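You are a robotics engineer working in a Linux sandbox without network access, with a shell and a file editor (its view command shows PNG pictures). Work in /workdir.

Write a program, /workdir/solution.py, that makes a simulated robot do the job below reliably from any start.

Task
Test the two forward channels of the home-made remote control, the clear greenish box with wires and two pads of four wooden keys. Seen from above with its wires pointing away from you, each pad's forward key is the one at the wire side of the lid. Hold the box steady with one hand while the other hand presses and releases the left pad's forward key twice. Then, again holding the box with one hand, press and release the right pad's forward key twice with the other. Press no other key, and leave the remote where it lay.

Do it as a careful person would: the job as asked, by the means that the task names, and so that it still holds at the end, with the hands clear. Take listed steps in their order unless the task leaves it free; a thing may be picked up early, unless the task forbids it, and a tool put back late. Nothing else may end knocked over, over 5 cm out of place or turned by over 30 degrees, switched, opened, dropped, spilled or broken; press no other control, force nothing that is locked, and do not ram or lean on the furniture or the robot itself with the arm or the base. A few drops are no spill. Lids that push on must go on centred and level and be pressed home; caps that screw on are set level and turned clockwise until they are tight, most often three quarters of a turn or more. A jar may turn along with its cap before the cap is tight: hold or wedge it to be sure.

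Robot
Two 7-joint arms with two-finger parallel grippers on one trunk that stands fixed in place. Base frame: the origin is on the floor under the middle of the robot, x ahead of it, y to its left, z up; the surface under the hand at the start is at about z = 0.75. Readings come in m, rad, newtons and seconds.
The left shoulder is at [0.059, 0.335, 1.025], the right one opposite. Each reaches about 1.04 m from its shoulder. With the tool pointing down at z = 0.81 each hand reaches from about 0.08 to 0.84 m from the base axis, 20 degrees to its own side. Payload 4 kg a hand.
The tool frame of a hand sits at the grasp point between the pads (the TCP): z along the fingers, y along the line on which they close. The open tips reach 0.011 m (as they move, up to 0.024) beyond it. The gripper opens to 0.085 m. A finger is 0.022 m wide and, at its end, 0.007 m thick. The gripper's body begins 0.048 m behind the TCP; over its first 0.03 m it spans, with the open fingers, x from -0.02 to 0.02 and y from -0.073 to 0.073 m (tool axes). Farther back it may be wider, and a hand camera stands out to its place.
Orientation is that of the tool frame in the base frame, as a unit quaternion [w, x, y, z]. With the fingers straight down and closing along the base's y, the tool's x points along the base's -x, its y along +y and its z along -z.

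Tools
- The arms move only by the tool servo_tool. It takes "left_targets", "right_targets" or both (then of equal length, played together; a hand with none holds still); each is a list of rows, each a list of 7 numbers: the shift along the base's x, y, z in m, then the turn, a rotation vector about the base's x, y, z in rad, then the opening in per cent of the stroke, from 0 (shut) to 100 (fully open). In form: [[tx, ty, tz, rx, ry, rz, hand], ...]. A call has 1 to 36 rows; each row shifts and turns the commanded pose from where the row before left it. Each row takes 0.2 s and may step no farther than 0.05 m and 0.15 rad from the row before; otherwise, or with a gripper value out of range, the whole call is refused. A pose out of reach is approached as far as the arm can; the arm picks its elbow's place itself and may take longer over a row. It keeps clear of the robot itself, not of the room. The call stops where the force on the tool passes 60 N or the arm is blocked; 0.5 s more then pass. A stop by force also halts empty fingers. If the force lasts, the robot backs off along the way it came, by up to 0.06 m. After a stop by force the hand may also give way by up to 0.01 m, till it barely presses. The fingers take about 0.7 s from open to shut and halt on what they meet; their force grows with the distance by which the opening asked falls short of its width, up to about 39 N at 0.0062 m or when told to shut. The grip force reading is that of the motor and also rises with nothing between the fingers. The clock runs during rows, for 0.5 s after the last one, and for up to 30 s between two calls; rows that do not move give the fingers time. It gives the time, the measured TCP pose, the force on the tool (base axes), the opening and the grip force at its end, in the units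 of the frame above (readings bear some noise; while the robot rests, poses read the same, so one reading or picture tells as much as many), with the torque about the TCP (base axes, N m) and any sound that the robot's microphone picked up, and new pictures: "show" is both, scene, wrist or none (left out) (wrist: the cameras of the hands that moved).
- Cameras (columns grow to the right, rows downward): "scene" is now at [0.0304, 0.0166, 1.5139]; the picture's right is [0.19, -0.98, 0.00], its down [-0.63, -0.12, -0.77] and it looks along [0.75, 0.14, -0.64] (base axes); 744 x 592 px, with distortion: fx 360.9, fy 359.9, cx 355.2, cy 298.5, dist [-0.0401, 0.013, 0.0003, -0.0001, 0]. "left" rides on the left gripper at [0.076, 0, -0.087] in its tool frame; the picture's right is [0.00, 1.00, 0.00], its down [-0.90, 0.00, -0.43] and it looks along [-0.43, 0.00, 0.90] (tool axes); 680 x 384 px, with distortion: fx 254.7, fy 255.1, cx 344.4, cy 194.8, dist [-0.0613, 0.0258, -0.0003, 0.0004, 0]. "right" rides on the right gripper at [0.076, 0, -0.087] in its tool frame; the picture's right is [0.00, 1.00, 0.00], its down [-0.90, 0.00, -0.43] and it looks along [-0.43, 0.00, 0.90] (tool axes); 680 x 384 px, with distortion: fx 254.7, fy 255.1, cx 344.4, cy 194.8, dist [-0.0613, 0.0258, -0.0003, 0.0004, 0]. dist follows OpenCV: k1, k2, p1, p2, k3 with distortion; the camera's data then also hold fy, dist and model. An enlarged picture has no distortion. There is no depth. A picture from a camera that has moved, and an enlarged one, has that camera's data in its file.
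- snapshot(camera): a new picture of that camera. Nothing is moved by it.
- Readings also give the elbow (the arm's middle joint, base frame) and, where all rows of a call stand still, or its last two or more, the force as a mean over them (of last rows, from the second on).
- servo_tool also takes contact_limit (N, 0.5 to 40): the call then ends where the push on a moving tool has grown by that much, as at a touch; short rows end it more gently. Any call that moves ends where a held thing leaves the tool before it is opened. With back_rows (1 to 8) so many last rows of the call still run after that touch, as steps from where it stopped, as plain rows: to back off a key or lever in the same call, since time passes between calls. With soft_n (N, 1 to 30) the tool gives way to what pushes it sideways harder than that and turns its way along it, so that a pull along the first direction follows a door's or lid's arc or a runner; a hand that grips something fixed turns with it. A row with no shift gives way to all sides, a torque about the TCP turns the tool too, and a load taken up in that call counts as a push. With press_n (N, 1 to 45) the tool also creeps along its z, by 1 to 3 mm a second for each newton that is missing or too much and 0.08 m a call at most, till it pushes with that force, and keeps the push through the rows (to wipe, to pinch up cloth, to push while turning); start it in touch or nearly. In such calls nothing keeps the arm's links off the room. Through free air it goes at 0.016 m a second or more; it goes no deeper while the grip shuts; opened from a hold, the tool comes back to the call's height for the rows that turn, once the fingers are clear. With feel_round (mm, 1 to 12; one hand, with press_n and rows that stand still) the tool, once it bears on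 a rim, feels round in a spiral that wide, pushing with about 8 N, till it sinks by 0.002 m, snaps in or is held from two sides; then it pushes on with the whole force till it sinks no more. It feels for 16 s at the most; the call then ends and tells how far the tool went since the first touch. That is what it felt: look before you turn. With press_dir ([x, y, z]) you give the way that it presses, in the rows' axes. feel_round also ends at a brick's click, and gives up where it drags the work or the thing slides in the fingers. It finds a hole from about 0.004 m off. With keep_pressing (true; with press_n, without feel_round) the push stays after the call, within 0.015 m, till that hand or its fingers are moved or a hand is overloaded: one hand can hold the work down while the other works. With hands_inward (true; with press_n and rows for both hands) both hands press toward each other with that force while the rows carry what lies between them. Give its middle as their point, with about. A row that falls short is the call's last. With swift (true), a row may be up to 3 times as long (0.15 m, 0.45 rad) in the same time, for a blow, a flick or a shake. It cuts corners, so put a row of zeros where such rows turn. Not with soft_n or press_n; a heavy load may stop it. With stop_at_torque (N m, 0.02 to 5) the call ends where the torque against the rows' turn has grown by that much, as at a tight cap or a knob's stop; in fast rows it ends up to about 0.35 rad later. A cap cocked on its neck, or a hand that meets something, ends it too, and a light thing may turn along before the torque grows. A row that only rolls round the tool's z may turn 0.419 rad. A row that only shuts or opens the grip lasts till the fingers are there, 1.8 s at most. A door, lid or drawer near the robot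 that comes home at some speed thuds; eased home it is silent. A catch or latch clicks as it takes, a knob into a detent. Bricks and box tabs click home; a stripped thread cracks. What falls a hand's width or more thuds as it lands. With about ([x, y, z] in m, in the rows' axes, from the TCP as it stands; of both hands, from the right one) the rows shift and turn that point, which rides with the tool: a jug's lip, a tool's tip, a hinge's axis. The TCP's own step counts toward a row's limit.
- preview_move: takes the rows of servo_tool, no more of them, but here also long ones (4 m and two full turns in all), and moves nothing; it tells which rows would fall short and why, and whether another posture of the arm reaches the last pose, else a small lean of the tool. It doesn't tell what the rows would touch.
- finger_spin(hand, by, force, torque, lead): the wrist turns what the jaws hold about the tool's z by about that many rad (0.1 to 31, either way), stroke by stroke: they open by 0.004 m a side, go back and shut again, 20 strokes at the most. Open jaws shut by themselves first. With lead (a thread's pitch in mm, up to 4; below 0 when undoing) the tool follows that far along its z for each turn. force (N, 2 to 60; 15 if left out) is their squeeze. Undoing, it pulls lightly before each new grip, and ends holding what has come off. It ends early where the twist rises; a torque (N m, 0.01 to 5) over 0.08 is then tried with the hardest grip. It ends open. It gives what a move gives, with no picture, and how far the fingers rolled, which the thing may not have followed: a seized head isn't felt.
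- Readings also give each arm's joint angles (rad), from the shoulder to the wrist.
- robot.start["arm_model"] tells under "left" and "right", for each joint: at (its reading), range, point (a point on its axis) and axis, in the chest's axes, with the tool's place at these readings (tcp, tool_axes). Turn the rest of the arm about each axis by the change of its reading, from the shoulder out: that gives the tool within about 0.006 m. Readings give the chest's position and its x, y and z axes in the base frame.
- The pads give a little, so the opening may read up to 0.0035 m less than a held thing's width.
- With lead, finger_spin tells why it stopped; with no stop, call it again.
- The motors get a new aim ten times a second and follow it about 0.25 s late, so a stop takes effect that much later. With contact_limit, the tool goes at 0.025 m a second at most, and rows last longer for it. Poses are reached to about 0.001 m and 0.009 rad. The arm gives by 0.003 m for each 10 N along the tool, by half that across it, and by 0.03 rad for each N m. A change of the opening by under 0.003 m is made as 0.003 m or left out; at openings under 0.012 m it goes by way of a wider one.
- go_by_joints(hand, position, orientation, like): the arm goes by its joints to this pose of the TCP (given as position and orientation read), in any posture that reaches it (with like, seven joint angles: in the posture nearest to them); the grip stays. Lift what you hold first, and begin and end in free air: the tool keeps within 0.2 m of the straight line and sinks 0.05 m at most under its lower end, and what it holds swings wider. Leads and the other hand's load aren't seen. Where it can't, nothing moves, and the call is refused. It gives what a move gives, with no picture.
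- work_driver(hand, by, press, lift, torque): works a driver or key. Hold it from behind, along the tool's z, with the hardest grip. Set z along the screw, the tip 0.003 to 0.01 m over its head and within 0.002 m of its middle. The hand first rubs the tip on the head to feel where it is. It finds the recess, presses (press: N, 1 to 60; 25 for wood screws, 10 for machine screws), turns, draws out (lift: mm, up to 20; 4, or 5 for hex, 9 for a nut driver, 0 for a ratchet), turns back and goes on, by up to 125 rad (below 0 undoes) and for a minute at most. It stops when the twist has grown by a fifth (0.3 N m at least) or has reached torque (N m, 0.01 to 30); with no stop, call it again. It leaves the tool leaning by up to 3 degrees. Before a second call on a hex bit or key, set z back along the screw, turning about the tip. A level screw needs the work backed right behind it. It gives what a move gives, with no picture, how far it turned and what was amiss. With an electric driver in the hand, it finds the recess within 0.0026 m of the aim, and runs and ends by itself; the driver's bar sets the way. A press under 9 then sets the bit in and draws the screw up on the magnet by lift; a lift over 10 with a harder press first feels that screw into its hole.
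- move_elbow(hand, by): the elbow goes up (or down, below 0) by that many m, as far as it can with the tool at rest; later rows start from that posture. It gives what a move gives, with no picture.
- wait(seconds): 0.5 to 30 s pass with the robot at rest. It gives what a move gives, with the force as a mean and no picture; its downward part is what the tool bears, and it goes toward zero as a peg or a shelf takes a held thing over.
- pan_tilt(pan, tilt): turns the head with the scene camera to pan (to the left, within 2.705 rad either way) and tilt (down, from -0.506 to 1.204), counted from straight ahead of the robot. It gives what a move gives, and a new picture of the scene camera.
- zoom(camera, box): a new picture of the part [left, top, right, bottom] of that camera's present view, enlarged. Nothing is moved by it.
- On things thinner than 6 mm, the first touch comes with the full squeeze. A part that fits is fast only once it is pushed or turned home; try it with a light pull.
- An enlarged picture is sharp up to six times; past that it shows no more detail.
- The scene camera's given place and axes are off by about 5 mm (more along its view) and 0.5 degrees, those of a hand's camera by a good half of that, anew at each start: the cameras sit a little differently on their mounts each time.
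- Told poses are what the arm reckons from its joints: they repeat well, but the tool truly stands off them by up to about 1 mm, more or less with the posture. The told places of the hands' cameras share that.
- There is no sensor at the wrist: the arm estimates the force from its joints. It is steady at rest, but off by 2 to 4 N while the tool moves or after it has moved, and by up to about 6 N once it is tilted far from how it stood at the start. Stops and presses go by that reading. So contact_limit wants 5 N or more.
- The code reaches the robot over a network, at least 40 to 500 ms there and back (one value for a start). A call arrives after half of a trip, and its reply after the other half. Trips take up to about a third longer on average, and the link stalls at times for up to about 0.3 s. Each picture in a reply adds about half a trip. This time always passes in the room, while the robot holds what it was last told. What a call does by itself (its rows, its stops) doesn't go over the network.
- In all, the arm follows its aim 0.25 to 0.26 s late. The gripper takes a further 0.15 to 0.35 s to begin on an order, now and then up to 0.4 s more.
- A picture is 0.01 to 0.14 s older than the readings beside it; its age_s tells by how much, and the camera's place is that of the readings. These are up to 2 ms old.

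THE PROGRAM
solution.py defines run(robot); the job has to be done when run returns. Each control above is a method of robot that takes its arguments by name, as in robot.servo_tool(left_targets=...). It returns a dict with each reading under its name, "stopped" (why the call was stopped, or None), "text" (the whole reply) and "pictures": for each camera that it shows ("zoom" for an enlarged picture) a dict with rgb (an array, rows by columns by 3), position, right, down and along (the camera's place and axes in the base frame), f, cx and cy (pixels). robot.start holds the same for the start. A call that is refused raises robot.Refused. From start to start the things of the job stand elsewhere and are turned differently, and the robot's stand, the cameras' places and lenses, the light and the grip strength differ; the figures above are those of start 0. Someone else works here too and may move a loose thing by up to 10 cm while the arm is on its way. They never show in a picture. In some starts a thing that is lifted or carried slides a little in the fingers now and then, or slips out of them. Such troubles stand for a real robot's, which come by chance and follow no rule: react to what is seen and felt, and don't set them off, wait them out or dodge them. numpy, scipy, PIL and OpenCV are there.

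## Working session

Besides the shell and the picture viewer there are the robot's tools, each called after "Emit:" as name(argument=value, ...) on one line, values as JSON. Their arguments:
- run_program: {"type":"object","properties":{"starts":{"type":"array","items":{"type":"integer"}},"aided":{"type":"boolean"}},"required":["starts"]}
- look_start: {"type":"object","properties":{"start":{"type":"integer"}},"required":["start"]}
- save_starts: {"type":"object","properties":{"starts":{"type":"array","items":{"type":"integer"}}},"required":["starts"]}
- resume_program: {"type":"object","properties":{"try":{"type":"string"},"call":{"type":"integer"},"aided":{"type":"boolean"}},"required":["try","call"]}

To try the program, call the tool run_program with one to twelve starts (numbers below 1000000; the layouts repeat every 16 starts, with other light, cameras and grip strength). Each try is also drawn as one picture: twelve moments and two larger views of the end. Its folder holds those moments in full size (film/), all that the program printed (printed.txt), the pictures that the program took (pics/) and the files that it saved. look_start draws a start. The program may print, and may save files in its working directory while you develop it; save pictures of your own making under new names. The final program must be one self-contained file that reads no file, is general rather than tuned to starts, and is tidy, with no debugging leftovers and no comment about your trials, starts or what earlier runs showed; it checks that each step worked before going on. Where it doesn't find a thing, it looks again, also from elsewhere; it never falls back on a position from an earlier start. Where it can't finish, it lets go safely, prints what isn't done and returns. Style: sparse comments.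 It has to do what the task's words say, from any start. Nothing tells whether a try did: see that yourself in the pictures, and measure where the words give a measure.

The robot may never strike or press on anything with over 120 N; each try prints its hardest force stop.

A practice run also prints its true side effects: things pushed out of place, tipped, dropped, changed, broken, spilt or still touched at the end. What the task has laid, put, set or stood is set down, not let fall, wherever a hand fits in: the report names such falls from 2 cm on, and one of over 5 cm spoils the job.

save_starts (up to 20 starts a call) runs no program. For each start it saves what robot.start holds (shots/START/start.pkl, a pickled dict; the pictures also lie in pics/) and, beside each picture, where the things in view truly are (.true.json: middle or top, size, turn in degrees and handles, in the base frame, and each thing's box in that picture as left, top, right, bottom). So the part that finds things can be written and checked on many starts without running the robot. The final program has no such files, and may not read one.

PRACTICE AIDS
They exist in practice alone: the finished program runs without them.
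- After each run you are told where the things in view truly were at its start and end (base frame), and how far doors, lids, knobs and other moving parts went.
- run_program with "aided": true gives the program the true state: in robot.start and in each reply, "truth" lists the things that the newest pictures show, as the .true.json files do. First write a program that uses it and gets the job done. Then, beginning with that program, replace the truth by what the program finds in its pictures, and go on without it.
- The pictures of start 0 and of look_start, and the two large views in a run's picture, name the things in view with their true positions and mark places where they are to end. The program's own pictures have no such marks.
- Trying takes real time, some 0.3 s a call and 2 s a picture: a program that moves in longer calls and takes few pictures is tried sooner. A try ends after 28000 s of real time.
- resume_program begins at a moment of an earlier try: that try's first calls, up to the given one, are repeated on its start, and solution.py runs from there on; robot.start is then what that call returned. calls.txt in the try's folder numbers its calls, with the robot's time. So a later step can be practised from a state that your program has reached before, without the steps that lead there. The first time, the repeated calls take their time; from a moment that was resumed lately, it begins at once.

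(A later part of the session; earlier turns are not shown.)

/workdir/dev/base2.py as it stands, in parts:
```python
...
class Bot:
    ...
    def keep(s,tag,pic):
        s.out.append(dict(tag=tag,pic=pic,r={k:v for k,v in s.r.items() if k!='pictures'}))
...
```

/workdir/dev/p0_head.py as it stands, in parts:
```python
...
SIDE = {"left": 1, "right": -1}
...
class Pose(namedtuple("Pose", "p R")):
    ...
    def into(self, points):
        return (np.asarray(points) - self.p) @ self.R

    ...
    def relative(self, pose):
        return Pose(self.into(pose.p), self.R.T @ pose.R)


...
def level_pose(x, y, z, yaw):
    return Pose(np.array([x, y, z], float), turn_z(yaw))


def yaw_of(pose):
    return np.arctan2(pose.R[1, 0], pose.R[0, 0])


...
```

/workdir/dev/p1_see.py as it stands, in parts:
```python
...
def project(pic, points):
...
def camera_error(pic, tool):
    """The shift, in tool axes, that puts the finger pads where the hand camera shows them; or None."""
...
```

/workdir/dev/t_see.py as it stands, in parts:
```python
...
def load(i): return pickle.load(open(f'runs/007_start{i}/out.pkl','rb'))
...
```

Emit:
run_program(starts=[1,3,4,6,8,10], aided=true)

```text
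start 1: the program ran to its end; ended at 160 s after 72 calls; force stops 0; side effects: none; picture: runs/021_start1/film.png
truly, at the start (base frame, m): remote control middle [0.738, -0.174, 0.76], turned 165.0 degrees; left pad forward key middle [0.763, -0.201, 0.775], slid to -0.0 (shut 0.0, open 0.002); right pad forward key middle [0.699, -0.185, 0.775], slid to -0.0 (shut 0.0, open 0.002); green and black wire middle [0.651, -0.3, 0.753]; blue and red wire middle [0.651, -0.298, 0.753]; blue and red wire middle [0.676, -0.273, 0.753]; green and black wire middle [0.677, -0.271, 0.754]; far gear motor middle [0.681, -0.263, 0.755], turned -25.0 degrees; near gear motor middle [0.638, -0.195, 0.755], turned 6.0 degrees; far gear motor flag middle [0.69, -0.243, 0.755], turned to -0.0 degrees (shut 0.0, open 360.0); far small motor middle [0.702, -0.26, 0.758], turned -16.0 degrees; spare motor middle [0.735, -0.41, 0.758], turned -30.0 degrees; near small motor middle [0.659, -0.197, 0.758], turned -12.0 degrees; near small motor flag middle [0.66, -0.192, 0.758], turned to -0.0 degrees (shut 0.0, open 360.0); near gear motor flag middle [0.636, -0.173, 0.755], turned to 0.0 degrees (shut 0.0, open 360.0); right pad outer key middle [0.691, -0.168, 0.775], slid to -0.0 (shut 0.0, open 0.002)
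truly, at the end (base frame, m): remote control middle [0.737, -0.174, 0.76], turned 165.0 degrees; left pad forward key middle [0.763, -0.201, 0.775], slid to -0.0 (shut 0.0, open 0.002); right pad forward key middle [0.699, -0.185, 0.775], slid to -0.0 (shut 0.0, open 0.002); green and black wire middle [0.651, -0.3, 0.753]; blue and red wire middle [0.651, -0.299, 0.753]; blue and red wire middle [0.676, -0.273, 0.753]; green and black wire middle [0.677, -0.271, 0.754]; far gear motor middle [0.681, -0.263, 0.755], turned -25.0 degrees; far small motor middle [0.702, -0.26, 0.758], turned -16.0 degrees; far small motor flag middle [0.703, -0.255, 0.758], turned to -0.0 degrees (shut 0.0, open 360.0); spare motor middle [0.735, -0.41, 0.758], turned -30.0 degrees; craft stick offcut middle [0.725, 0.302, 0.751], turned 10.0 degrees; spare motor shaft middle [0.744, -0.394, 0.758], turned to -0.0 degrees (shut 0.0, open 360.0); near gear motor middle [0.638, -0.195, 0.755], turned 6.0 degrees; wire snippet middle [0.715, -0.469, 0.751], turned -20.0 degrees; near small motor middle [0.659, -0.197, 0.758], turned -12.0 degrees
truly, parts that move: left pad forward key slides from 0 (shut) to 2 (open) mm: -0 at the start, -0 to 1.5 on the way, -0 at the end; right pad forward key slides from 0 (shut) to 2 (open) mm: -0 at the start, -0 to 1.5 on the way, -0 at the end; far gear motor flag turns from 0 (shut) to 360 (open) degrees: -0 at the start, -0 to 3331.6 on the way, 3331.6 at the end; near small motor flag turns from 0 (shut) to 360 (open) degrees: -0 at the start, -0 to -0 on the way, -0 at the end; near gear motor flag turns from 0 (shut) to 360 (open) degrees: 0 at the start, 0 to 0 on the way, 0 at the end; right pad outer key slides from 0 (shut) to 2 (open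) mm: -0 at the start, -0 to -0 on the way, -0 at the end; far small motor flag turns from 0 (shut) to 360 (open) degrees: -0 at the start, -0 to -0 on the way, -0 at the end; right pad reverse key slides from 0 (shut) to 2 (open) mm: -0 at the start, -0 to -0 on the way, -0 at the end
Setback: the left hand did not get over the remote
Both forward keys clicked twice; the remote lies within 1 mm of where it was.

start 3: the program ran to its end; ended at 274 s after 157 calls; force stops 0; side effects: none; picture: runs/021_start3/film.png
truly, at the start (base frame, m): remote control middle [0.758, -0.026, 0.76], turned -121.0 degrees; right pad forward key middle [0.758, -0.066, 0.775], slid to -0.0 (shut 0.0, open 0.002); craft stick offcut middle [0.775, 0.352, 0.751], turned 10.0 degrees; lithium cell middle [0.74, -0.015, 0.759], turned -121.0 degrees; near gear motor middle [0.751, -0.128, 0.755], turned 79.0 degrees; right pad outer key middle [0.739, -0.069, 0.775], slid to -0.0 (shut 0.0, open 0.002); craft stick middle [0.84, 0.235, 0.751], turned -87.0 degrees; right pad reverse key middle [0.734, -0.051, 0.775], slid to -0.0 (shut 0.0, open 0.002); near small motor flag middle [0.753, -0.106, 0.758], turned to -0.0 degrees (shut 0.0, open 360.0); near small motor middle [0.758, -0.108, 0.758], turned 61.0 degrees; craft stick middle [0.847, 0.262, 0.751], turned -80.0 degrees; remote control lid middle [0.757, -0.024, 0.77], turned to -0.0 degrees (shut 0.0, open 125.0); craft stick middle [0.84, 0.316, 0.751], turned -82.0 degrees; craft stick middle [0.854, 0.289, 0.751], turned -87.0 degrees; spare motor middle [0.785, -0.361, 0.758], turned -30.0 degrees; lithium cell middle [0.826, -0.265, 0.761], turned -89.0 degrees
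truly, at the end (base frame, m): remote control middle [0.774, -0.024, 0.76], turned -116.0 degrees; left pad forward key middle [0.806, -0.004, 0.775], slid to -0.0 (shut 0.0, open 0.002); right pad forward key middle [0.777, -0.064, 0.775], slid to -0.0 (shut 0.0, open 0.002); craft stick offcut middle [0.775, 0.352, 0.751], turned 10.0 degrees; spare motor middle [0.785, -0.361, 0.758], turned -30.0 degrees; spare motor middle [0.79, -0.46, 0.758], turned -110.0 degrees; wire snippet middle [0.81, -0.33, 0.751], turned -70.0 degrees; lithium cell middle [0.826, -0.265, 0.761], turned -89.0 degrees; wire snippet middle [0.776, -0.525, 0.751], turned -120.0 degrees; solder coil middle [0.84, -0.39, 0.754], turned -90.0 degrees; craft stick middle [0.84, 0.316, 0.751], turned -82.0 degrees; near gear motor flag middle [0.729, -0.124, 0.755], turned to 4171.5 degrees (shut 0.0, open 360.0); cardboard plate middle [0.85, 0.44, 0.751], turned -86.0 degrees; near gear motor middle [0.751, -0.128, 0.755], turned 79.0 degrees; craft stick middle [0.854, 0.289, 0.751], turned -87.0 degrees; cell tray middle [0.85, -0.265, 0.757], turned -90.0 degrees
truly, parts that move: right pad forward key slides from 0 (shut) to 2 (open) mm: -0 at the start, -0 to -0 on the way, -0 at the end; right pad outer key slides from 0 (shut) to 2 (open) mm: -0 at the start, -0 to -0 on the way, -0 at the end; right pad reverse key slides from 0 (shut) to 2 (open) mm: -0 at the start, -0 to -0 on the way, -0 at the end; near small motor flag turns from 0 (shut) to 360 (open) degrees: -0 at the start, -0 to -0 on the way, -0 at the end; remote control lid turns from 0 (shut) to 125 (open) degrees: -0 at the start, -0 to -0 on the way, -0 at the end; left pad forward key slides from 0 (shut) to 2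 (open) mm: -0 at the start, -0 to 1.5 on the way, -0 at the end; near gear motor flag turns from 0 (shut) to 360 (open) degrees: 0 at the start, 0 to 4171.5 on the way, 4171.5 at the end; right pad inner key slides from 0 (shut) to 2 (open) mm: -0 at the start, -0 to -0 on the way, -0 at the end
Setback: the remote is not where it was gripped
Setback: the remote is not where it was gripped
Setback: the remote is not where it was gripped
Setback: the remote is not where it was gripped
Setback: the remote is not where it was gripped
Setback: the remote is not where it was gripped
Not done: still to be pressed: right forward, right forward

start 4: the program ran to its end; ended at 109 s after 54 calls; force stops 0; side effects: none; picture: runs/021_start4/film.png
truly, at the start (base frame, m): remote control middle [0.711, -0.048, 0.76], turned 26.0 degrees; left pad forward key middle [0.674, -0.045, 0.775], slid to -0.0 (shut 0.0, open 0.002); left pad outer key middle [0.666, -0.062, 0.775], slid to -0.0 (shut 0.0, open 0.002); left pad reverse key middle [0.685, -0.069, 0.775], slid to -0.0 (shut 0.0, open 0.002); left pad inner key middle [0.692, -0.051, 0.775], slid to -0.0 (shut 0.0, open 0.002); spare motor middle [0.735, -0.31, 0.758], turned -30.0 degrees; remote control lid middle [0.711, -0.05, 0.77], turned to -0.0 degrees (shut 0.0, open 125.0); lithium cell middle [0.721, -0.067, 0.759], turned 26.0 degrees; lithium cell middle [0.776, -0.215, 0.761], turned -89.0 degrees; green and black wire middle [0.693, 0.104, 0.753]; blue and red wire middle [0.694, 0.103, 0.753]; right pad inner key middle [0.728, -0.032, 0.775], slid to -0.0 (shut 0.0, open 0.002); right pad reverse key middle [0.744, -0.039, 0.775], slid to -0.0 (shut 0.0, open 0.002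); blue and red wire middle [0.692, 0.067, 0.753]; green and black wire middle [0.693, 0.065, 0.754]; spare motor middle [0.74, -0.41, 0.758], turned -110.0 degrees
truly, at the end (base frame, m): remote control middle [0.711, -0.046, 0.76], turned 26.0 degrees; left pad forward key middle [0.674, -0.043, 0.775], slid to -0.0 (shut 0.0, open 0.002); right pad forward key middle [0.734, -0.013, 0.775], slid to -0.0 (shut 0.0, open 0.002); craft stick offcut middle [0.725, 0.402, 0.751], turned 10.0 degrees; spare motor middle [0.735, -0.31, 0.758], turned -30.0 degrees; spare motor middle [0.74, -0.41, 0.758], turned -110.0 degrees; solder coil middle [0.79, -0.34, 0.754], turned -90.0 degrees; craft stick middle [0.79, 0.366, 0.751], turned -82.0 degrees; craft stick middle [0.797, 0.312, 0.751], turned -80.0 degrees; craft stick middle [0.79, 0.285, 0.751], turned -87.0 degrees; craft stick middle [0.804, 0.339, 0.751], turned -87.0 degrees; lithium cell middle [0.776, -0.215, 0.761], turned -89.0 degrees; cardboard plate middle [0.8, 0.49, 0.751], turned -86.0 degrees; cell tray middle [0.8, -0.215, 0.757], turned -90.0 degrees; pliers middle [0.755, -0.582, 0.756], turned -78.0 degrees; green and black wire middle [0.693, 0.104, 0.753]
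truly, parts that move: left pad forward key slides from 0 (shut) to 2 (open) mm: -0 at the start, -0 to 1.5 on the way, -0 at the end; left pad outer key slides from 0 (shut) to 2 (open) mm: -0 at the start, -0 to -0 on the way, -0 at the end; left pad reverse key slides from 0 (shut) to 2 (open) mm: -0 at the start, -0 to -0 on the way, -0 at the end; left pad inner key slides from 0 (shut) to 2 (open) mm: -0 at the start, -0 to -0 on the way, -0 at the end; remote control lid turns from 0 (shut) to 125 (open) degrees: -0 at the start, -0 to -0 on the way, -0 at the end; right pad inner key slides from 0 (shut) to 2 (open) mm: -0 at the start, -0 to -0 on the way, -0 at the end; right pad reverse key slides from 0 (shut) to 2 (open) mm: -0 at the start, -0 to -0 on the way, -0 at the end; right pad forward key slides from 0 (shut) to 2 (open) mm: -0 at the start, -0 to 1.5 on the way, -0 at the end
Both forward keys clicked twice; the remote lies within 2 mm of where it was.

start 6: the program ran to its end; ended at 104 s after 59 calls; force stops 0; side effects: none; picture: runs/021_start6/film.png
truly, at the start (base frame, m): remote control middle [0.722, -0.104, 0.76], turned 22.0 degrees; left pad forward key middle [0.685, -0.098, 0.775], slid to -0.0 (shut 0.0, open 0.002); green and black wire middle [0.714, 0.048, 0.753]; blue and red wire middle [0.715, 0.048, 0.753]; blue and red wire middle [0.711, 0.012, 0.753]; green and black wire middle [0.711, 0.01, 0.754]; far small motor middle [0.698, -0.014, 0.758], turned -159.0 degrees; far gear motor middle [0.713, 0.001, 0.755], turned -167.0 degrees; left pad outer key middle [0.677, -0.115, 0.775], slid to -0.0 (shut 0.0, open 0.002); left pad inner key middle [0.703, -0.106, 0.775], slid to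 -0.0 (shut 0.0, open 0.002); left pad reverse key middle [0.695, -0.123, 0.775], slid to -0.0 (shut 0.0, open 0.002); right pad inner key middle [0.74, -0.089, 0.775], slid to -0.0 (shut 0.0, open 0.002); remote control lid middle [0.722, -0.106, 0.77], turned to -0.0 degrees (shut 0.0, open 125.0); near small motor middle [0.771, -0.038, 0.758], turned -155.0 degrees; right pad outer key middle [0.763, -0.08, 0.775], slid to -0.0 (shut 0.0, open 0.002); craft stick middle [0.79, 0.235, 0.751], turned -87.0 degrees
truly, at the end (base frame, m): remote control middle [0.722, -0.103, 0.76], turned 22.0 degrees; left pad forward key middle [0.685, -0.097, 0.775], slid to -0.0 (shut 0.0, open 0.002); right pad forward key middle [0.747, -0.07, 0.775], slid to -0.0 (shut 0.0, open 0.002); spare motor middle [0.735, -0.36, 0.758], turned -30.0 degrees; craft stick offcut middle [0.725, 0.352, 0.751], turned 10.0 degrees; spare motor middle [0.74, -0.46, 0.758], turned -110.0 degrees; wire snippet middle [0.76, -0.33, 0.751], turned -70.0 degrees; lithium cell middle [0.776, -0.265, 0.761], turned -89.0 degrees; solder coil middle [0.79, -0.39, 0.754], turned -90.0 degrees; craft stick middle [0.79, 0.316, 0.751], turned -82.0 degrees; wire snippet middle [0.726, -0.525, 0.751], turned -120.0 degrees; cell tray middle [0.8, -0.265, 0.757], turned -90.0 degrees; cardboard plate middle [0.8, 0.44, 0.751], turned -86.0 degrees; craft stick middle [0.804, 0.289, 0.751], turned -87.0 degrees; craft stick middle [0.797, 0.262, 0.751], turned -80.0 degrees; craft stick offcut middle [0.725, 0.55, 0.751], turned -18.0 degrees
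truly, parts that move: left pad forward key slides from 0 (shut) to 2 (open) mm: -0 at the start, -0 to 1.5 on the way, -0 at the end; left pad outer key slides from 0 (shut) to 2 (open) mm: -0 at the start, -0 to -0 on the way, -0 at the end; left pad inner key slides from 0 (shut) to 2 (open) mm: -0 at the start, -0 to -0 on the way, -0 at the end; left pad reverse key slides from 0 (shut) to 2 (open) mm: -0 at the start, -0 to -0 on the way, -0 at the end; right pad inner key slides from 0 (shut) to 2 (open) mm: -0 at the start, -0 to -0 on the way, -0 at the end; remote control lid turns from 0 (shut) to 125 (open) degrees: -0 at the start, -0 to -0 on the way, -0 at the end; right pad outer key slides from 0 (shut) to 2 (open) mm: -0 at the start, -0 to -0 on the way, -0 at the end; right pad forward key slides from 0 (shut) to 2 (open) mm: -0 at the start, -0 to 1.5 on the way, -0 at the end
Both forward keys clicked twice; the remote lies within 2 mm of where it was.

start 8: the program ran to its end; ended at 117 s after 59 calls; force stops 0; side effects: none; picture: runs/021_start8/film.png
truly, at the start (base frame, m): remote control middle [0.821, 0.105, 0.76], turned -109.0 degrees; left pad forward key middle [0.849, 0.129, 0.775], slid to -0.0 (shut 0.0, open 0.002); right pad forward key middle [0.829, 0.066, 0.775], slid to -0.0 (shut 0.0, open 0.002); spare motor middle [0.785, -0.361, 0.758], turned -30.0 degrees; lithium cell middle [0.826, -0.265, 0.761], turned -89.0 degrees; craft stick offcut middle [0.775, 0.352, 0.751], turned 10.0 degrees; cell tray middle [0.85, -0.265, 0.757], turned -90.0 degrees
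truly, at the end (base frame, m): remote control middle [0.825, 0.107, 0.76], turned -108.0 degrees; left pad forward key middle [0.853, 0.131, 0.775], slid to -0.0 (shut 0.0, open 0.002); right pad forward key middle [0.834, 0.067, 0.775], slid to -0.0 (shut 0.0, open 0.002); craft stick offcut middle [0.775, 0.352, 0.751], turned 10.0 degrees; spare motor middle [0.785, -0.361, 0.758], turned -30.0 degrees; spare motor middle [0.79, -0.46, 0.758], turned -110.0 degrees; lithium cell middle [0.826, -0.265, 0.761], turned -89.0 degrees; solder coil middle [0.84, -0.39, 0.754], turned -90.0 degrees; craft stick middle [0.84, 0.316, 0.751], turned -82.0 degrees; cardboard plate middle [0.85, 0.44, 0.751], turned -86.0 degrees; craft stick middle [0.854, 0.289, 0.751], turned -87.0 degrees; cell tray middle [0.85, -0.265, 0.757], turned -90.0 degrees; craft stick middle [0.847, 0.262, 0.751], turned -80.0 degrees; wire snippet middle [0.829, -0.505, 0.751], turned 35.0 degrees; craft stick middle [0.84, 0.235, 0.751], turned -87.0 degrees; lithium cell middle [0.874, -0.265, 0.761], turned -89.0 degrees
truly, parts that move: left pad forward key slides from 0 (shut) to 2 (open) mm: -0 at the start, -0 to 1.5 on the way, -0 at the end; right pad forward key slides from 0 (shut) to 2 (open) mm: -0 at the start, -0 to 1.5 on the way, -0 at the end; left pad reverse key slides from 0 (shut) to 2 (open) mm: -0 at the start, -0 to -0 on the way, -0 at the end; left pad outer key slides from 0 (shut) to 2 (open) mm: -0 at the start, -0 to -0 on the way, -0 at the end; left pad inner key slides from 0 (shut) to 2 (open) mm: -0 at the start, -0 to -0 on the way, -0 at the end; remote control lid turns from 0 (shut) to 125 (open) degrees: -0 at the start, -0 to -0 on the way, -0 at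 the end; right pad outer key slides from 0 (shut) to 2 (open) mm: -0 at the start, -0 to -0 on the way, -0 at the end; right pad reverse key slides from 0 (shut) to 2 (open) mm: -0 at the start, -0 to -0 on the way, -0 at the end
Both forward keys clicked twice; the remote lies within 6 mm of where it was.

start 10: the program ran to its end; ended at 121 s after 54 calls; force stops 0; side effects: none; picture: runs/021_start10/film.png
truly, at the start (base frame, m): remote control middle [0.802, -0.008, 0.76], turned -65.0 degrees; left pad forward key middle [0.806, 0.029, 0.775], slid to -0.0 (shut 0.0, open 0.002); right pad forward key middle [0.835, -0.031, 0.775], slid to -0.0 (shut 0.0, open 0.002); craft stick offcut middle [0.825, 0.352, 0.751], turned 10.0 degrees; left pad outer key middle [0.789, 0.037, 0.775], slid to -0.0 (shut 0.0, open 0.002); left pad reverse key middle [0.782, 0.018, 0.775], slid to -0.0 (shut 0.0, open 0.002); left pad inner key middle [0.799, 0.011, 0.775], slid to -0.0 (shut 0.0, open 0.002); craft stick middle [0.89, 0.235, 0.751], turned -87.0 degrees; craft stick middle [0.897, 0.262, 0.751], turned -80.0 degrees; craft stick middle [0.89, 0.316, 0.751], turned -82.0 degrees; remote control lid middle [0.8, -0.008, 0.77], turned to -0.0 degrees (shut 0.0, open 125.0); lithium cell middle [0.782, -0.017, 0.759], turned -65.0 degrees; craft stick middle [0.904, 0.289, 0.751], turned -87.0 degrees; right pad inner key middle [0.818, -0.025, 0.775], slid to -0.0 (shut 0.0, open 0.002); right pad reverse key middle [0.81, -0.042, 0.775], slid to -0.0 (shut 0.0, open 0.002); right pad outer key middle [0.828, -0.048, 0.775], slid to -0.0 (shut 0.0, open 0.002)
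truly, at the end (base frame, m): remote control middle [0.802, -0.008, 0.76], turned -65.0 degrees; left pad forward key middle [0.806, 0.029, 0.775], slid to -0.0 (shut 0.0, open 0.002); right pad forward key middle [0.835, -0.031, 0.775], slid to -0.0 (shut 0.0, open 0.002); spare motor middle [0.835, -0.361, 0.758], turned -30.0 degrees; spare motor middle [0.84, -0.46, 0.758], turned -110.0 degrees; wire snippet middle [0.826, -0.525, 0.751], turned -120.0 degrees; lithium cell middle [0.876, -0.265, 0.761], turned -89.0 degrees; solder coil middle [0.89, -0.39, 0.754], turned -90.0 degrees; craft stick offcut middle [0.825, 0.55, 0.751], turned -18.0 degrees; craft stick middle [0.89, 0.316, 0.751], turned -82.0 degrees; cardboard plate middle [0.9, 0.44, 0.751], turned -86.0 degrees; cell tray middle [0.9, -0.265, 0.757], turned -90.0 degrees; craft stick middle [0.904, 0.289, 0.751], turned -87.0 degrees; craft stick middle [0.897, 0.262, 0.751], turned -80.0 degrees; craft stick middle [0.89, 0.235, 0.751], turned -87.0 degrees; lithium cell middle [0.924, -0.265, 0.761], turned -89.0 degrees
truly, parts that move: left pad forward key slides from 0 (shut) to 2 (open) mm: -0 at the start, -0 to 1.5 on the way, -0 at the end; right pad forward key slides from 0 (shut) to 2 (open) mm: -0 at the start, -0 to 1.5 on the way, -0 at the end; left pad outer key slides from 0 (shut) to 2 (open) mm: -0 at the start, -0 to -0 on the way, -0 at the end; left pad reverse key slides from 0 (shut) to 2 (open) mm: -0 at the start, -0 to -0 on the way, -0 at the end; left pad inner key slides from 0 (shut) to 2 (open) mm: -0 at the start, -0 to -0 on the way, -0 at the end; remote control lid turns from 0 (shut) to 125 (open) degrees: -0 at the start, -0 to -0 on the way, -0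 at the end; right pad inner key slides from 0 (shut) to 2 (open) mm: -0 at the start, -0 to -0 on the way, -0 at the end; right pad reverse key slides from 0 (shut) to 2 (open) mm: -0 at the start, -0 to -0 on the way, -0 at the end
Both forward keys clicked twice; the remote lies within 0 mm of where it was.
```

```bash
cd /workdir; python3 dev/sumlog.py runs/021_start*
```

```text
== runs/021_start1 Setback: the left hand did not get over the remote | Both forward keys clicked twice; the remote lies within 1 mm of where it was.
  looks l 0.2 0.7 0.1 -0.4 a0.94 | l 0. 0.5 -0.3 -0.4 a0.94 | l 0.2 0.4 0.1 -0.4 a0.95 | l 0.2 0.5 -0.2 -0.4 a1.0 | r 0.5 -0.3 0.2 0.4 a0.98 | r 1.2 -2. 0.5 0.3 a1.0 | l -0.9 0.6 -0.1 -0.3 a0.95
  strokes 799.5/6.1N** 807.3/0.5N 799.6/4.8N** 807.4/0.1N 800.9/6.0N** 808.5/0.5N 800.9/7.1N** 808.2/0.9N
   cal -0.4 -1.1 3.4 | cal -3.5 -1.4 -0.3 | survey 3.5 5.9 0. -0.6 | left forward grip l164,38,0 r224,50,50 43.0 | left forward grip l165,38,0 r225,50,50 43.0 | survey 3.6 5.9 0. -0.6 | GRIP op 0.0715 24.5 F 1.7 -1.3 0.7 | right forward grip l165,38,0 r275,57,30 9.4
== runs/021_start10 Both forward keys clicked twice; the remote lies within 0 mm of where it was.
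  looks l -0.9 -0.3 -0.3 0. a0.97 | l -0.7 -0.1 -0.4 0. a0.95 | r -1.2 0.8 -0.9 0.3 a1.0 | r -0.3 0.1 -0.9 0.3 a1.0 | l -0.7 -0.1 -0.5 -0. a0.97
  strokes 798.7/4.2N** 806.0/-1.8N 798.8/4.2N** 805.8/-1.7N 800.6/4.0N** 806.3/-1.6N 800.6/3.5N** 806.5/-1.6N
   cal -1.3 -0.2 8.2 | cal -0.2 -2. -2.2 | survey -3.1 2.5 0. 0.2 | left forward grip l115,38,0 r235,43,30 8.3 | GRIP op 0.0701 17.5 F -0.4 -1.0 0.1 | right forward grip l115,38,0 r225,57,30 51.4
== runs/021_start3 Setback: the remote is not where it was gripped | Setback: the remote is not where it was gripped | Setback: the remote is not where it was gripped | Setback: the remote is not where it was gripped | Setback: the remote is not where it was gripped | Setback: the remote is not where it was gripped | 
  looks r 1.3 2.1 -1.3 -0.5 a1.0 | r 0.9 2. -1.2 -0.5 a1.0 | l -3.1 1.3 1.1 0.4 a0.98 | l -2.9 2.9 0.9 0.4 a1.0 | r 1.2 1.6 -1.1 -0.3 a1.0 | r 0.9 1.7 -1.7 -0.3 a1.0 | l -2.6 3.4 0.8 0.3 a1.0 | r 0.9 1.7 -1.3 -0.4 a1.0 | r 0.6 2.1 -1.3 -0.4 a1.0 | l -2.9 3.2 1.2 0.6 a1.0 | r 1.6 2. -1.3 -0.1 a1.0 | r 1.2 2.1 -1.5 -0.1 a1.0 | l -3.3 3.3 1.1 0.4 a1.0 | r 0.9 2.1 -1.5 -0.2 a1.0 | r 0.9 2.2 -1.5 -0.2 a1.0 | l -2.4 2.8 1.2 0.7 a1.0 | r 1.8 1.7 -1.1 0. a1.0 | r 1.6 1.7 -1.5 0. a1.0 | l -2.7 3.3 1.1 0.3 a1.0
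  strokes 803.0/8.3N** 809.0/-1.5N 803.1/8.2N** 808.2/1.2N
   cal 4.6 2.9 -4.5 | cal 4.8 1.3 -7.2 | survey -0.4 0.1 0. -0.1 | left forward grip r239,38,0 l149,65,0 40.4 | GRIP op 0.0701 17.3 F 0.5 0.7 1.4 | right forward grip r238,38,0 l108,35,30 8.1 | survey -0.5 -0.4 0. 0.2 | right forward grip r239,38,0 l109,35,30 8.1 | GRIP op 0.0701 16.9 F 0.4 1.0 1.8 | survey -0.9 0. 0. 0.1 | right forward grip r240,38,0 l110,35,30 8.1 | GRIP op 0.0703 17.5 F 0.3 1.6 1.0 | survey -0.5 0.3 0. 0.3 | right forward grip r241,38,0 l111,35,30 8.1 | GRIP op 0.0701 17.5 F -0.3 0.7 1.9 | survey -1.1 0.6 0. 0.2 | right forward grip r242,38,0 l112,35,30 8.1 | GRIP op 0.0701 17.8 F 0.7 0.5 1.4 | survey -0.4 -0. 0. 0.5 | right forward grip r244,38,0 l114,35,30 8.1 | GRIP op 0.0701 17.4 F -0.9 1.0 1.2
== runs/021_start4 Both forward keys clicked twice; the remote lies within 2 mm of where it was.
  looks r 1.2 -0.1 -0.1 0.2 a1.0 | r 1.1 -0.3 -0.2 0.2 a0.97 | l -0.4 2.6 -0.4 -0.3 a1.0 | l 0.6 2.8 -1.2 -0.2 a1.0 | r 1.3 -0.6 -0.3 -0.1 a1.0
  strokes 800.3/5.4N** 807.2/0.9N 800.3/5.8N** 807.1/-1.1N 800.2/2.2N** 806.1/-3.0N 800.3/3.8N** 806.0/-1.4N
   cal 4. -0.1 0.9 | cal 2.1 -1.6 -2.5 | survey -1.6 -0.4 0. -0.2 | left forward grip r206,38,0 l86,50,-30 10.1 | GRIP op 0.0699 18.1 F -0.2 0.9 0.6 | right forward grip r206,38,0 l136,50,30 34.9
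== runs/021_start6 Both forward keys clicked twice; the remote lies within 2 mm of where it was.
  looks r -0.9 0.2 -0.1 0.3 a1.0 | r -0.6 0.1 -0.2 0.3 a1.0 | r -0.3 0.1 -0.3 0.3 a0.98 | l -1.2 -0.8 0. -0. a1.0 | l -0.6 -0.2 -0.4 -0.2 a1.0 | r -0.4 0.6 -0. 0.1 a1.0
  strokes 800.1/6.4N** 807.6/0.3N 800.1/5.2N** 807.6/2.5N 799.9/5.7N** 807.7/-1.3N 800.0/4.1N** 807.5/-0.3N
   cal 0.5 3.3 -1.9 | cal 1.6 -1.1 -3.9 | survey 0.9 6.5 0. 0.1 | left forward grip r202,38,0 l92,50,-30 10.7 | GRIP op 0.07 18.0 F 1.6 -1.7 -2.2 | right forward grip r202,38,0 l132,50,30 34.9
== runs/021_start8 Both forward keys clicked twice; the remote lies within 6 mm of where it was.
  looks r -0.7 2.3 -1.3 -0.4 a1.0 | r -0.8 2.1 -1.5 -0.4 a1.0 | r -1.1 2.2 -1.4 -0.4 a1.0 | l 0.4 0.1 -0.2 0.3 a1.0 | l -0.6 1.8 0.2 0.3 a0.97 | r -0.1 2.6 -1.2 -0.1 a1.0
  strokes 801.2/5.3N** 807.2/-1.9N 801.2/3.7N** 807.8/-2.7N 797.7/4.0N** 805.0/-1.2N 797.7/4.5N** 805.3/-0.7N
   cal 4.4 -1.2 0.4 | cal 2.7 -5.2 3.4 | survey 4.9 2. 0. 0.4 | left forward grip r251,38,0 l161,57,0 42.5 | GRIP op 0.0704 17.6 F 0.6 2.2 4.2 | right forward grip r251,38,0 l121,35,30 8.1
```

View /workdir/runs/021_start3/film.png

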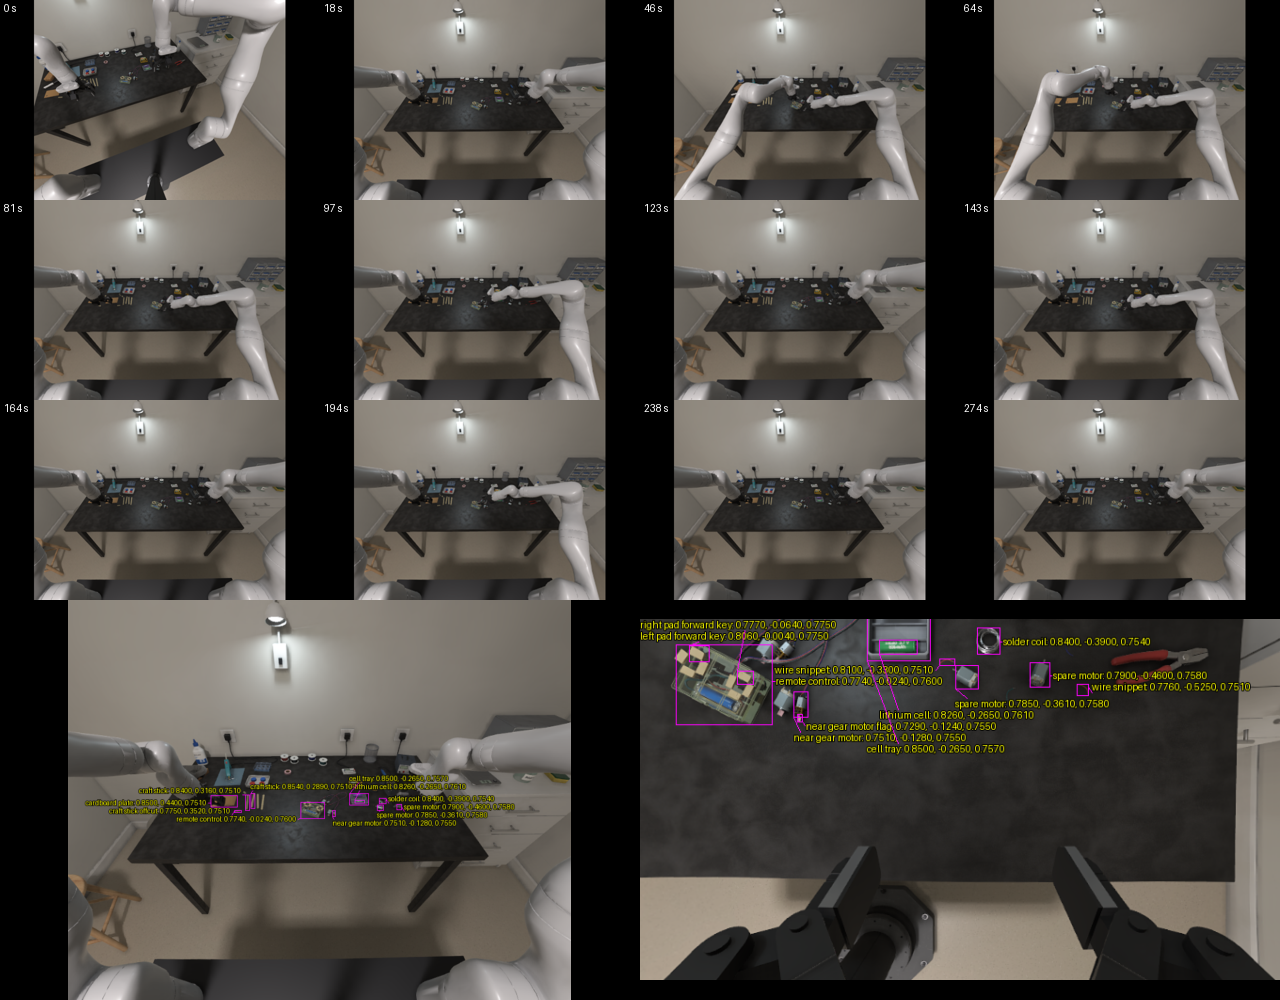

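```bash
cd /workdir; cat > /tmp/e1.py <<'E'
import pickle,sys,glob
exec(open('dev/p0_head.py').read()+open('dev/p1_see.py').read())
np.set_printoptions(precision=1,suppress=True,linewidth=200)
def pose(r,h):
    w,x,y,z=r[h+'_orientation'];return Pose(np.array(r[h+'_position']),Rotation.from_quat([x,y,z,w]).as_matrix())
for d in sorted(glob.glob('runs/02[01]_*')+glob.glob('runs/012_*')+glob.glob('runs/008_*')):
    K=pickle.load(open(d+'/keep.pkl','rb'))
    out=[];prev=None
    for e in K:
        r=e['r']
        T=[t for t in r.get('truth') or [] if t['name']=='remote control']
        if not T or e['name']!='zoom': continue
        if prev is None: print(d,T[0]) if d.endswith('008_start0') else 0
        tb=level_pose(*T[0]['centre'][:2],.75,np.radians(T[0]['yaw']))
        for h in SIDE:
            if abs(r[h+'_opening']-.071)<.003 and r[h+'_finger_force']>5:
                P=tb.relative(pose(r,h))
                mv=prev.relative(tb)
                out.append(f"{h[0]} tcp {P.p*1000} yaw {np.degrees(np.arctan(P.R[0,1]/P.R[1,1])):.1f} moved {mv.p[:2]*1000} {np.degrees(yaw_of(mv)):.1f}")
        prev=tb
    print(d,*out[:3],sep='\n   ')
E
python3 /tmp/e1.py
```

```text
runs/008_start0 {'name': 'remote control', 'centre': [0.747, -0.103, 0.76], 'size': [0.099, 0.074, 0.019], 'yaw': 99.0, 'tilt': 0, 'foot_top_z': [0.75, 0.769]}Traceback (most recent call last):
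  File "/tmp/e1.py", line 16, in <module>
    if abs(r[h+'_opening']-.071)<.003 and r[h+'_finger_force']>5:
           ~^^^^^^^^^^^^^^
KeyError: 'left_opening'
```

```bash
cd /workdir; grep -n -B3 -A6 "advance<take_hold" runs/021_start1/log.txt | cut -c1-330 | head -40; ls runs/021_start3/pics | head -20
```

```text
6-9 preview_move ['left'] ['every row is in reach']
7-10 preview_move ['right'] ['every row is in reach']
8-## choose ('left forward', 0.07200000000000001, 'l(164,38,0)', 'r(224,50,50)', 43.0)
9:11 t30.8 move<advance<take_hold l [0.6858, -0.1664, 0.8479] F [0.0, 0.2, -0.1] Fo [-1.2, -1.3, 0.4] op 0.0853 0.2 0.0 J [ 1.2  1.1  0.7  1.4 -0.   0.1 -0.7]  
10-## look ('left', ('err', array([ 0.2,  0.7,  0.1, -0.4]), array([ 0.738, -0.175,  0.75 ])), np.float64(0.94))
11-14 preview_move ['left'] ['every row is in reach']
12-15 preview_move ['right'] ['every row is in reach']
13-## choose ('left forward', 0.07200000000000001, 'l(165,38,0)', 'r(225,50,50)', 43.0)
14-16 t36.0 move<take_hold l [0.6935, -0.1586, 0.8491] F [3.1, -0.6, 0.6] Fo [-1.1, -1.2, 0.4] op 0.0853 0.0 0.1 J [ 1.2  1.1  0.7  1.3 -0.   0.1 -0.7]  
15-17 t40.1 move<withdraw<let_go l [0.5783, 0.3593, 0.9803] F [1.2, -0.7, -1.1] Fo [-1.3, -0.7, -0.4] op 0.0853 0.1 0.1 J [-0.1  0.3 -0.   1.8 -0.1  0.6  0.1]  
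--
19-22 preview_move ['left'] ['every row is in reach']
20-23 preview_move ['right'] ['every row is in reach']
21-## choose ('left forward', 0.07200000000000001, 'l(164,38,0)', 'r(224,50,50)', 43.0)
22:24 t53.2 move<advance<take_hold l [0.6875, -0.1646, 0.8479] F [2.1, 1.6, 0.3] Fo [0.0, 0.1, 0.0] op 0.0853 0.0 0.1 J [ 1.2  1.1  0.7  1.3 -0.   0.1 -0.7]  
23-## look ('left', ('err', array([ 0. ,  0.5, -0.3, -0.4]), array([ 0.738, -0.174,  0.75 ])), np.float64(0.94))
24-27 preview_move ['left'] ['every row is in reach']
25-28 preview_move ['right'] ['every row is in reach']
26-## choose ('left forward', 0.07200000000000001, 'l(165,38,0)', 'r(225,50,50)', 43.0)
27-29 t58.0 move<take_hold l [0.6917, -0.1604, 0.8483] F [2.6, -0.1, 0.3] Fo [-0.1, 0.1, 0.0] op 0.0853 0.0 0.0 J [ 1.2  1.1  0.7  1.3 -0.   0.1 -0.7]  
28-## look ('left', ('err', array([ 0.2,  0.4,  0.1, -0.4]), array([ 0.738, -0.174,  0.75 ])), np.float64(0.95))
29:32 t62.0 move<advance<take_hold l [0.6914, -0.1613, 0.8063] F [1.4, 0.7, 0.1] Fo [0.3, 0.3, -0.4] op 0.0853 0.0 0.0 J [ 1.2  1.2  0.7  1.3 -0.1  0.  -0.7]  
30-## look ('left', ('err', array([ 0.2,  0.5, -0.2, -0.4]), array([ 0.738, -0.174,  0.75 ])), np.float64(1.0))
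31-35 t65.3 move<settle<take_hold l [0.6915, -0.1602, 0.8046] F [0.3, 0.8, -0.4] Fo [0.3, 0.2, -0.5] op 0.0853 0.0 0.0 J [ 1.2  1.2  0.7  1.3 -0.1  0.  -0.7]  
32-36 t67.7 move<advance<settle l [0.6918, -0.1605, 0.7731] F [2.5, 0.0, 1.6] Fo [0.3, 0.2, -0.4] op 0.0853 0.0 0.2 J [ 1.2  1.2  0.7  1.3 -0.1 -0.  -0.8]  
33-37 t70.2 set_fingers<settle<take_hold l [0.6918, -0.1606, 0.774] F [1.7, -1.3, 0.7] Fo [0.2, 0.2, -0.5] op 0.0715 24.5 0.1 J [ 1.2  1.2  0.7  1.3 -0.1 -0.  -0.8]  
34-38 t72.5 move<advance<test_key r [0.7195, -0.25, 0.8956] F [0.3, -0.2, 0.4] Fo [1.6, -0.8, 1.9] op 0.0853 0.1 24.7 J [-0.4  0.8 -0.5  1.5 -0.5  0.5  0.4]  
35-## look ('right', ('err', array([ 0.5, -0.3,  0.2,  0.4]), array([ 0.738, -0.174,  0.75 ])), np.float64(0.98))
000_left.json
000_left.png
000_right.json
000_right.png
000_scene.json
000_scene.png
005_left.json
005_left.png
006_zoom.json
006_zoom.png
007_right.json
007_right.png
008_zoom.json
008_zoom.png
009_scene.json
009_scene.png
010_zoom.json
010_zoom.png
015_right.json
015_right.png
```

```bash
cd /workdir; python3 - <<'E'
import pickle
K=pickle.load(open('runs/021_start3/keep.pkl','rb'))
for e in K[:4]: print(e['n'],e['name'],e['k'],list(e['r'].keys()))
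p=K[1]['r']['pictures']['zoom'];print({k:v for k,v in p.items() if k!='rgb'},p['rgb'].shape)
p=list(K[0]['r']['pictures'].values())[0];print({k:v for k,v in p.items() if k!='rgb'},p['rgb'].shape)
E
cat > /tmp/e1.py <<'E'
import pickle,sys,glob,re
exec(open('dev/p0_head.py').read()+open('dev/p1_see.py').read())
np.set_printoptions(precision=1,suppress=True,linewidth=200)
for d in sorted(glob.glob('runs/02[01]_*')+glob.glob('runs/012_*')+glob.glob('runs/008_*')):
    K=pickle.load(open(d+'/keep.pkl','rb'))
    tr={}
    for e in K:
        T=[t for t in e['r'].get('truth') or [] if t['name']=='remote control']
        if T: tr[e['n']]=level_pose(*T[0]['centre'][:2],.75,np.radians(T[0]['yaw']))
    last=None
    for l in open(d+'/log.txt'):
        if l.startswith('## look'): last=re.search(r"array\(\[(.*?)\]",l).group(1)
        if 'set_fingers<settle' in l:
            n=int(l.split()[0]);p=np.array(eval(re.search(r'\[.*?\]',l).group(0)))
            b0=tr[max(k for k in tr if k<n)];b1=tr[min(k for k in tr if k>n)]
            mv=b0.relative(b1)
            print(d[5:],l.split()[3],'lookerr',last,'| tcp before',b0.into(p)*1000,'after',b1.into(p)*1000,'moved',mv.p[:2]*1000,round(np.degrees(yaw_of(mv)),1))
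E
python3 /tmp/e1.py
```

```text
3 snapshot {'camera': 'left'} ['stopped', 'text', 'taken', 'truth', 'pictures']
4 zoom {'camera': 'left', 'box': [147, 213, 533, 321]} ['stopped', 'text', '1.70 times; it has an f, cx and cy of its own', 'truth', 'pictures']
5 snapshot {'camera': 'right'} ['stopped', 'text', 'taken', 'truth', 'pictures']
6 zoom {'camera': 'right', 'box': [153, 216, 533, 324]} ['stopped', 'text', '1.73 times; it has an f, cx and cy of its own', 'truth', 'pictures']
{'position': array([0.6128, 0.3583, 1.0909]), 'right': array([-0.0025, -1.    , -0.0014]), 'down': array([-1.    ,  0.0025,  0.0081]), 'along': array([-0.0081,  0.0014, -1.    ]), 'f': 433.3, 'cx': 348.2, 'cy': 65.7, 'age_s': 0.053} (385, 680, 3)
{'position': array([0.6128, 0.3583, 1.0909]), 'right': array([-0.0025, -1.    , -0.0014]), 'down': array([-1.    ,  0.0024,  0.0081]), 'along': array([-0.0081,  0.0014, -1.    ]), 'f': 254.7, 'cx': 344.4, 'cy': 194.8, 'fy': 255.1, 'dist': array([-0.0613,  0.0258, -0.0003,  0.0004,  0.    ]), 'model': 'radial', 'age_s': 0.052} (384, 680, 3)
008_start0 l lookerr 0.6, 0.2, 1.8, 0.1 | tcp before [48.7 -0.8 25.4] after [48.5 -1.8 25.4] moved [0.2 1. ] 0.0
012_start2 r lookerr  0.7, -0.1, -0.5,  0.7 | tcp before [-47.9  -0.9  22.6] after [-49.   -2.8  22.6] moved [1.1 1.9] 0.0
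012_start2 r lookerr  0.1, -0.2, -0.5,  0.1 | tcp before [-44.5   0.   23.3] after [-45.5  -2.7  23.3] moved [1.1 1.9] -1.0
012_start5 l lookerr -0.5,  0.7,  1.2,  0.1 | tcp before [47.7  0.  24.5] after [49.  -2.3 24.5] moved [-1.4  1.4] 1.0
012_start7 r lookerr  1.3, -0.2, -0.8, -0.4 | tcp before [49.4 -0.7 23.1] after [50.7 -1.3 23.1] moved [-1.3  0.6] -0.0
012_start9 l lookerr -0.6,  1. , -0.4, -0.1 | tcp before [47.6  0.8 23.5] after [47.7 -0.2 23.5] moved [-0.1  1. ] -0.0Traceback (most recent call last):
  File "/tmp/e1.py", line 5, in <module>
    K=pickle.load(open(d+'/keep.pkl','rb'))
                  ~~~~^^^^^^^^^^^^^^^^^^^^
FileNotFoundError: [Errno 2] No such file or directory: 'runs/020_start2/keep.pkl'
```

View /workdir/runs/021_start3/pics/008_zoom.png

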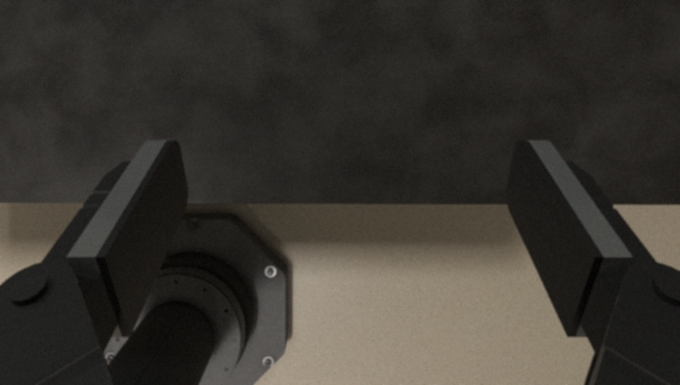

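```bash
cd /workdir; sed -i 's/02\[01\]_/021_/' /tmp/e1.py; python3 /tmp/e1.py | tail -12; grep -h "click" runs/021_start3/log.txt | cut -c1-260
```

```text
012_start9 l lookerr -0.6,  1. , -0.4, -0.1 | tcp before [47.6  0.8 23.5] after [47.7 -0.2 23.5] moved [-0.1  1. ] -0.0
021_start1 l lookerr  0.2,  0.5, -0.2, -0.4 | tcp before [48.1 -1.  24. ] after [48.1 -1.  24. ] moved [0. 0.] -0.0
021_start10 l lookerr -0.7, -0.1, -0.4,  0.  | tcp before [-48.2  -1.9  23.9] after [-48.2  -1.9  23.9] moved [0. 0.] -0.0
021_start3 r lookerr  0.9,  2. , -1.2, -0.5 | tcp before [49.1 -0.  22. ] after [50.1 -1.7 22. ] moved [-1.   1.7] -0.0
021_start3 r lookerr  0.9,  1.7, -1.7, -0.3 | tcp before [48.8  0.6 22.6] after [50.6 -1.5 22.6] moved [-1.9  1.2] 1.0
021_start3 r lookerr  0.6,  2.1, -1.3, -0.4 | tcp before [48.7  1.  22.5] after [51.1 -2.  22.5] moved [-2.4  2.1] 1.0
021_start3 r lookerr  1.2,  2.1, -1.5, -0.1 | tcp before [49.7  1.1 22.3] after [50.6 -1.5 22.3] moved [-1.   1.7] 1.0
021_start3 r lookerr  0.9,  2.2, -1.5, -0.2 | tcp before [49.6  0.9 21.8] after [51.9 -2.2 21.8] moved [-2.3  2.2] 1.0
021_start3 r lookerr  1.6,  1.7, -1.5,  0.  | tcp before [49.4  1.6 22.7] after [50.7 -2.  22.7] moved [-1.4  2.7] 1.0
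021_start4 r lookerr  1.1, -0.3, -0.2,  0.2 | tcp before [-47.3  -1.1  23.8] after [-48.1  -2.9  23.8] moved [0.9 1.8] -0.0
021_start6 r lookerr -0.3,  0.1, -0.3,  0.3 | tcp before [-48.3  -1.2  22.8] after [-48.6  -2.1  22.8] moved [0.4 0.9] 0.0
021_start8 r lookerr -1.1,  2.2, -1.4, -0.4 | tcp before [47.4  1.8 23.1] after [50.5 -2.2 23.1] moved [-3.2  3.1] 1.0
26 t51.8 sink<stroke<test_key l [0.7964, -0.0066, 0.803] F [-4.1, 1.2, 8.3] Fo [0.8, 0.7, 1.2] op 0.0 26.3 16.8 J [ 0.4  1.2 -0.1  0.8  0.1  0.8  0.1]  ['heard: click, click']
28 t58.6 sink<stroke<test_key l [0.7966, -0.0068, 0.8031] F [-3.5, 1.3, 8.2] Fo [1.0, 0.7, 1.2] op 0.0 25.5 17.7 J [ 0.4  1.2 -0.1  0.8  0.1  0.8  0.1]  ['heard: click, click']
```

```bash
cd /workdir; cat > /tmp/e2.py <<'E'
import pickle,sys,glob,re
exec(open('dev/p0_head.py').read()+open('dev/p1_see.py').read())
np.set_printoptions(precision=1,suppress=True,linewidth=200)
def tool_of(pic):
    C=np.array([pic['right'],pic['down'],pic['along']])
    a=np.radians(25.45)
    M=np.array([[0,1,0],[-np.cos(a),0,-np.sin(a)],[-np.sin(a),0,np.cos(a)]])
    R=C.T@M
    return Pose(pic['position']-R@np.array([.076,0,-.087]),R)
def draw(pic,quads,col,im,k):
    for q in quads:
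        cv2.polylines(im,[np.int32(((project(pic,q)+.5)*k-.5)*16)],True,col,1,cv2.LINE_AA,4)
if __name__=='__main__':
  for d in sys.argv[1:]:
    K=pickle.load(open(d+'/keep.pkl','rb'));print(d)
    for e in K[:26]:
        cam=e['k'].get('camera')
        if cam in SIDE and (e['name']=='snapshot' or e['n']<8):
            pic=list(e['r']['pictures'].values())[0]
            s=camera_error(pic,tool_of(pic))
            print('  ',e['n'],e['name'],cam,None if s is None else s*1000,pic['f'],pic['cx'],pic['cy'])
E
python3 /tmp/e2.py runs/021_start3 runs/021_start8
```

```text
runs/021_start3
   3 snapshot left [ 4.   1.5 -5. ] 254.7 344.4 194.8
   4 zoom left [ 3.9  1.6 -5. ] 433.3 348.2 65.7
   5 snapshot right [ 2.4  1.  -7.5] 254.7 344.4 194.8
   6 zoom right [ 2.3  1.  -7.4] 440.2 342.8 58.4
   12 snapshot right [ 2.4  1.  -7.4] 254.7 344.4 194.8
   15 snapshot right [ 2.4  1.  -7.5] 254.7 344.4 194.8
   21 snapshot left [ 3.9  1.5 -5. ] 254.7 344.4 194.8
   36 snapshot left [ 3.9  1.5 -4.9] 254.7 344.4 194.8
   50 snapshot right [ 2.5  1.  -7.6] 254.7 344.4 194.8
   53 snapshot right [ 2.5  1.  -7.6] 254.7 344.4 194.8
   59 snapshot left [ 3.9  1.5 -5. ] 254.7 344.4 194.8
   73 snapshot right [ 2.5  1.  -7.6] 254.7 344.4 194.8
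runs/021_start8
   3 snapshot left [ 3.5 -1.7 -0.3] 254.7 344.4 194.8
   4 zoom left [ 3.4 -1.7 -0.4] 433.3 342.8 64.1
   5 snapshot right [ 0.8 -4.2  3.9] 254.7 344.4 194.8
   6 zoom right [ 0.8 -4.1  3.3] 439.0 334.7 61.6
   12 snapshot right None 254.7 344.4 194.8
   17 snapshot right None 254.7 344.4 194.8
   20 snapshot right [ 0.8 -4.2  3.9] 254.7 344.4 194.8
   26 snapshot left [ 3.5 -1.7 -0.3] 254.7 344.4 194.8
   41 snapshot left [ 3.2 -1.8  0.1] 254.7 344.4 194.8
   57 snapshot right [ 0.9 -4.2  3.7] 254.7 344.4 194.8
```

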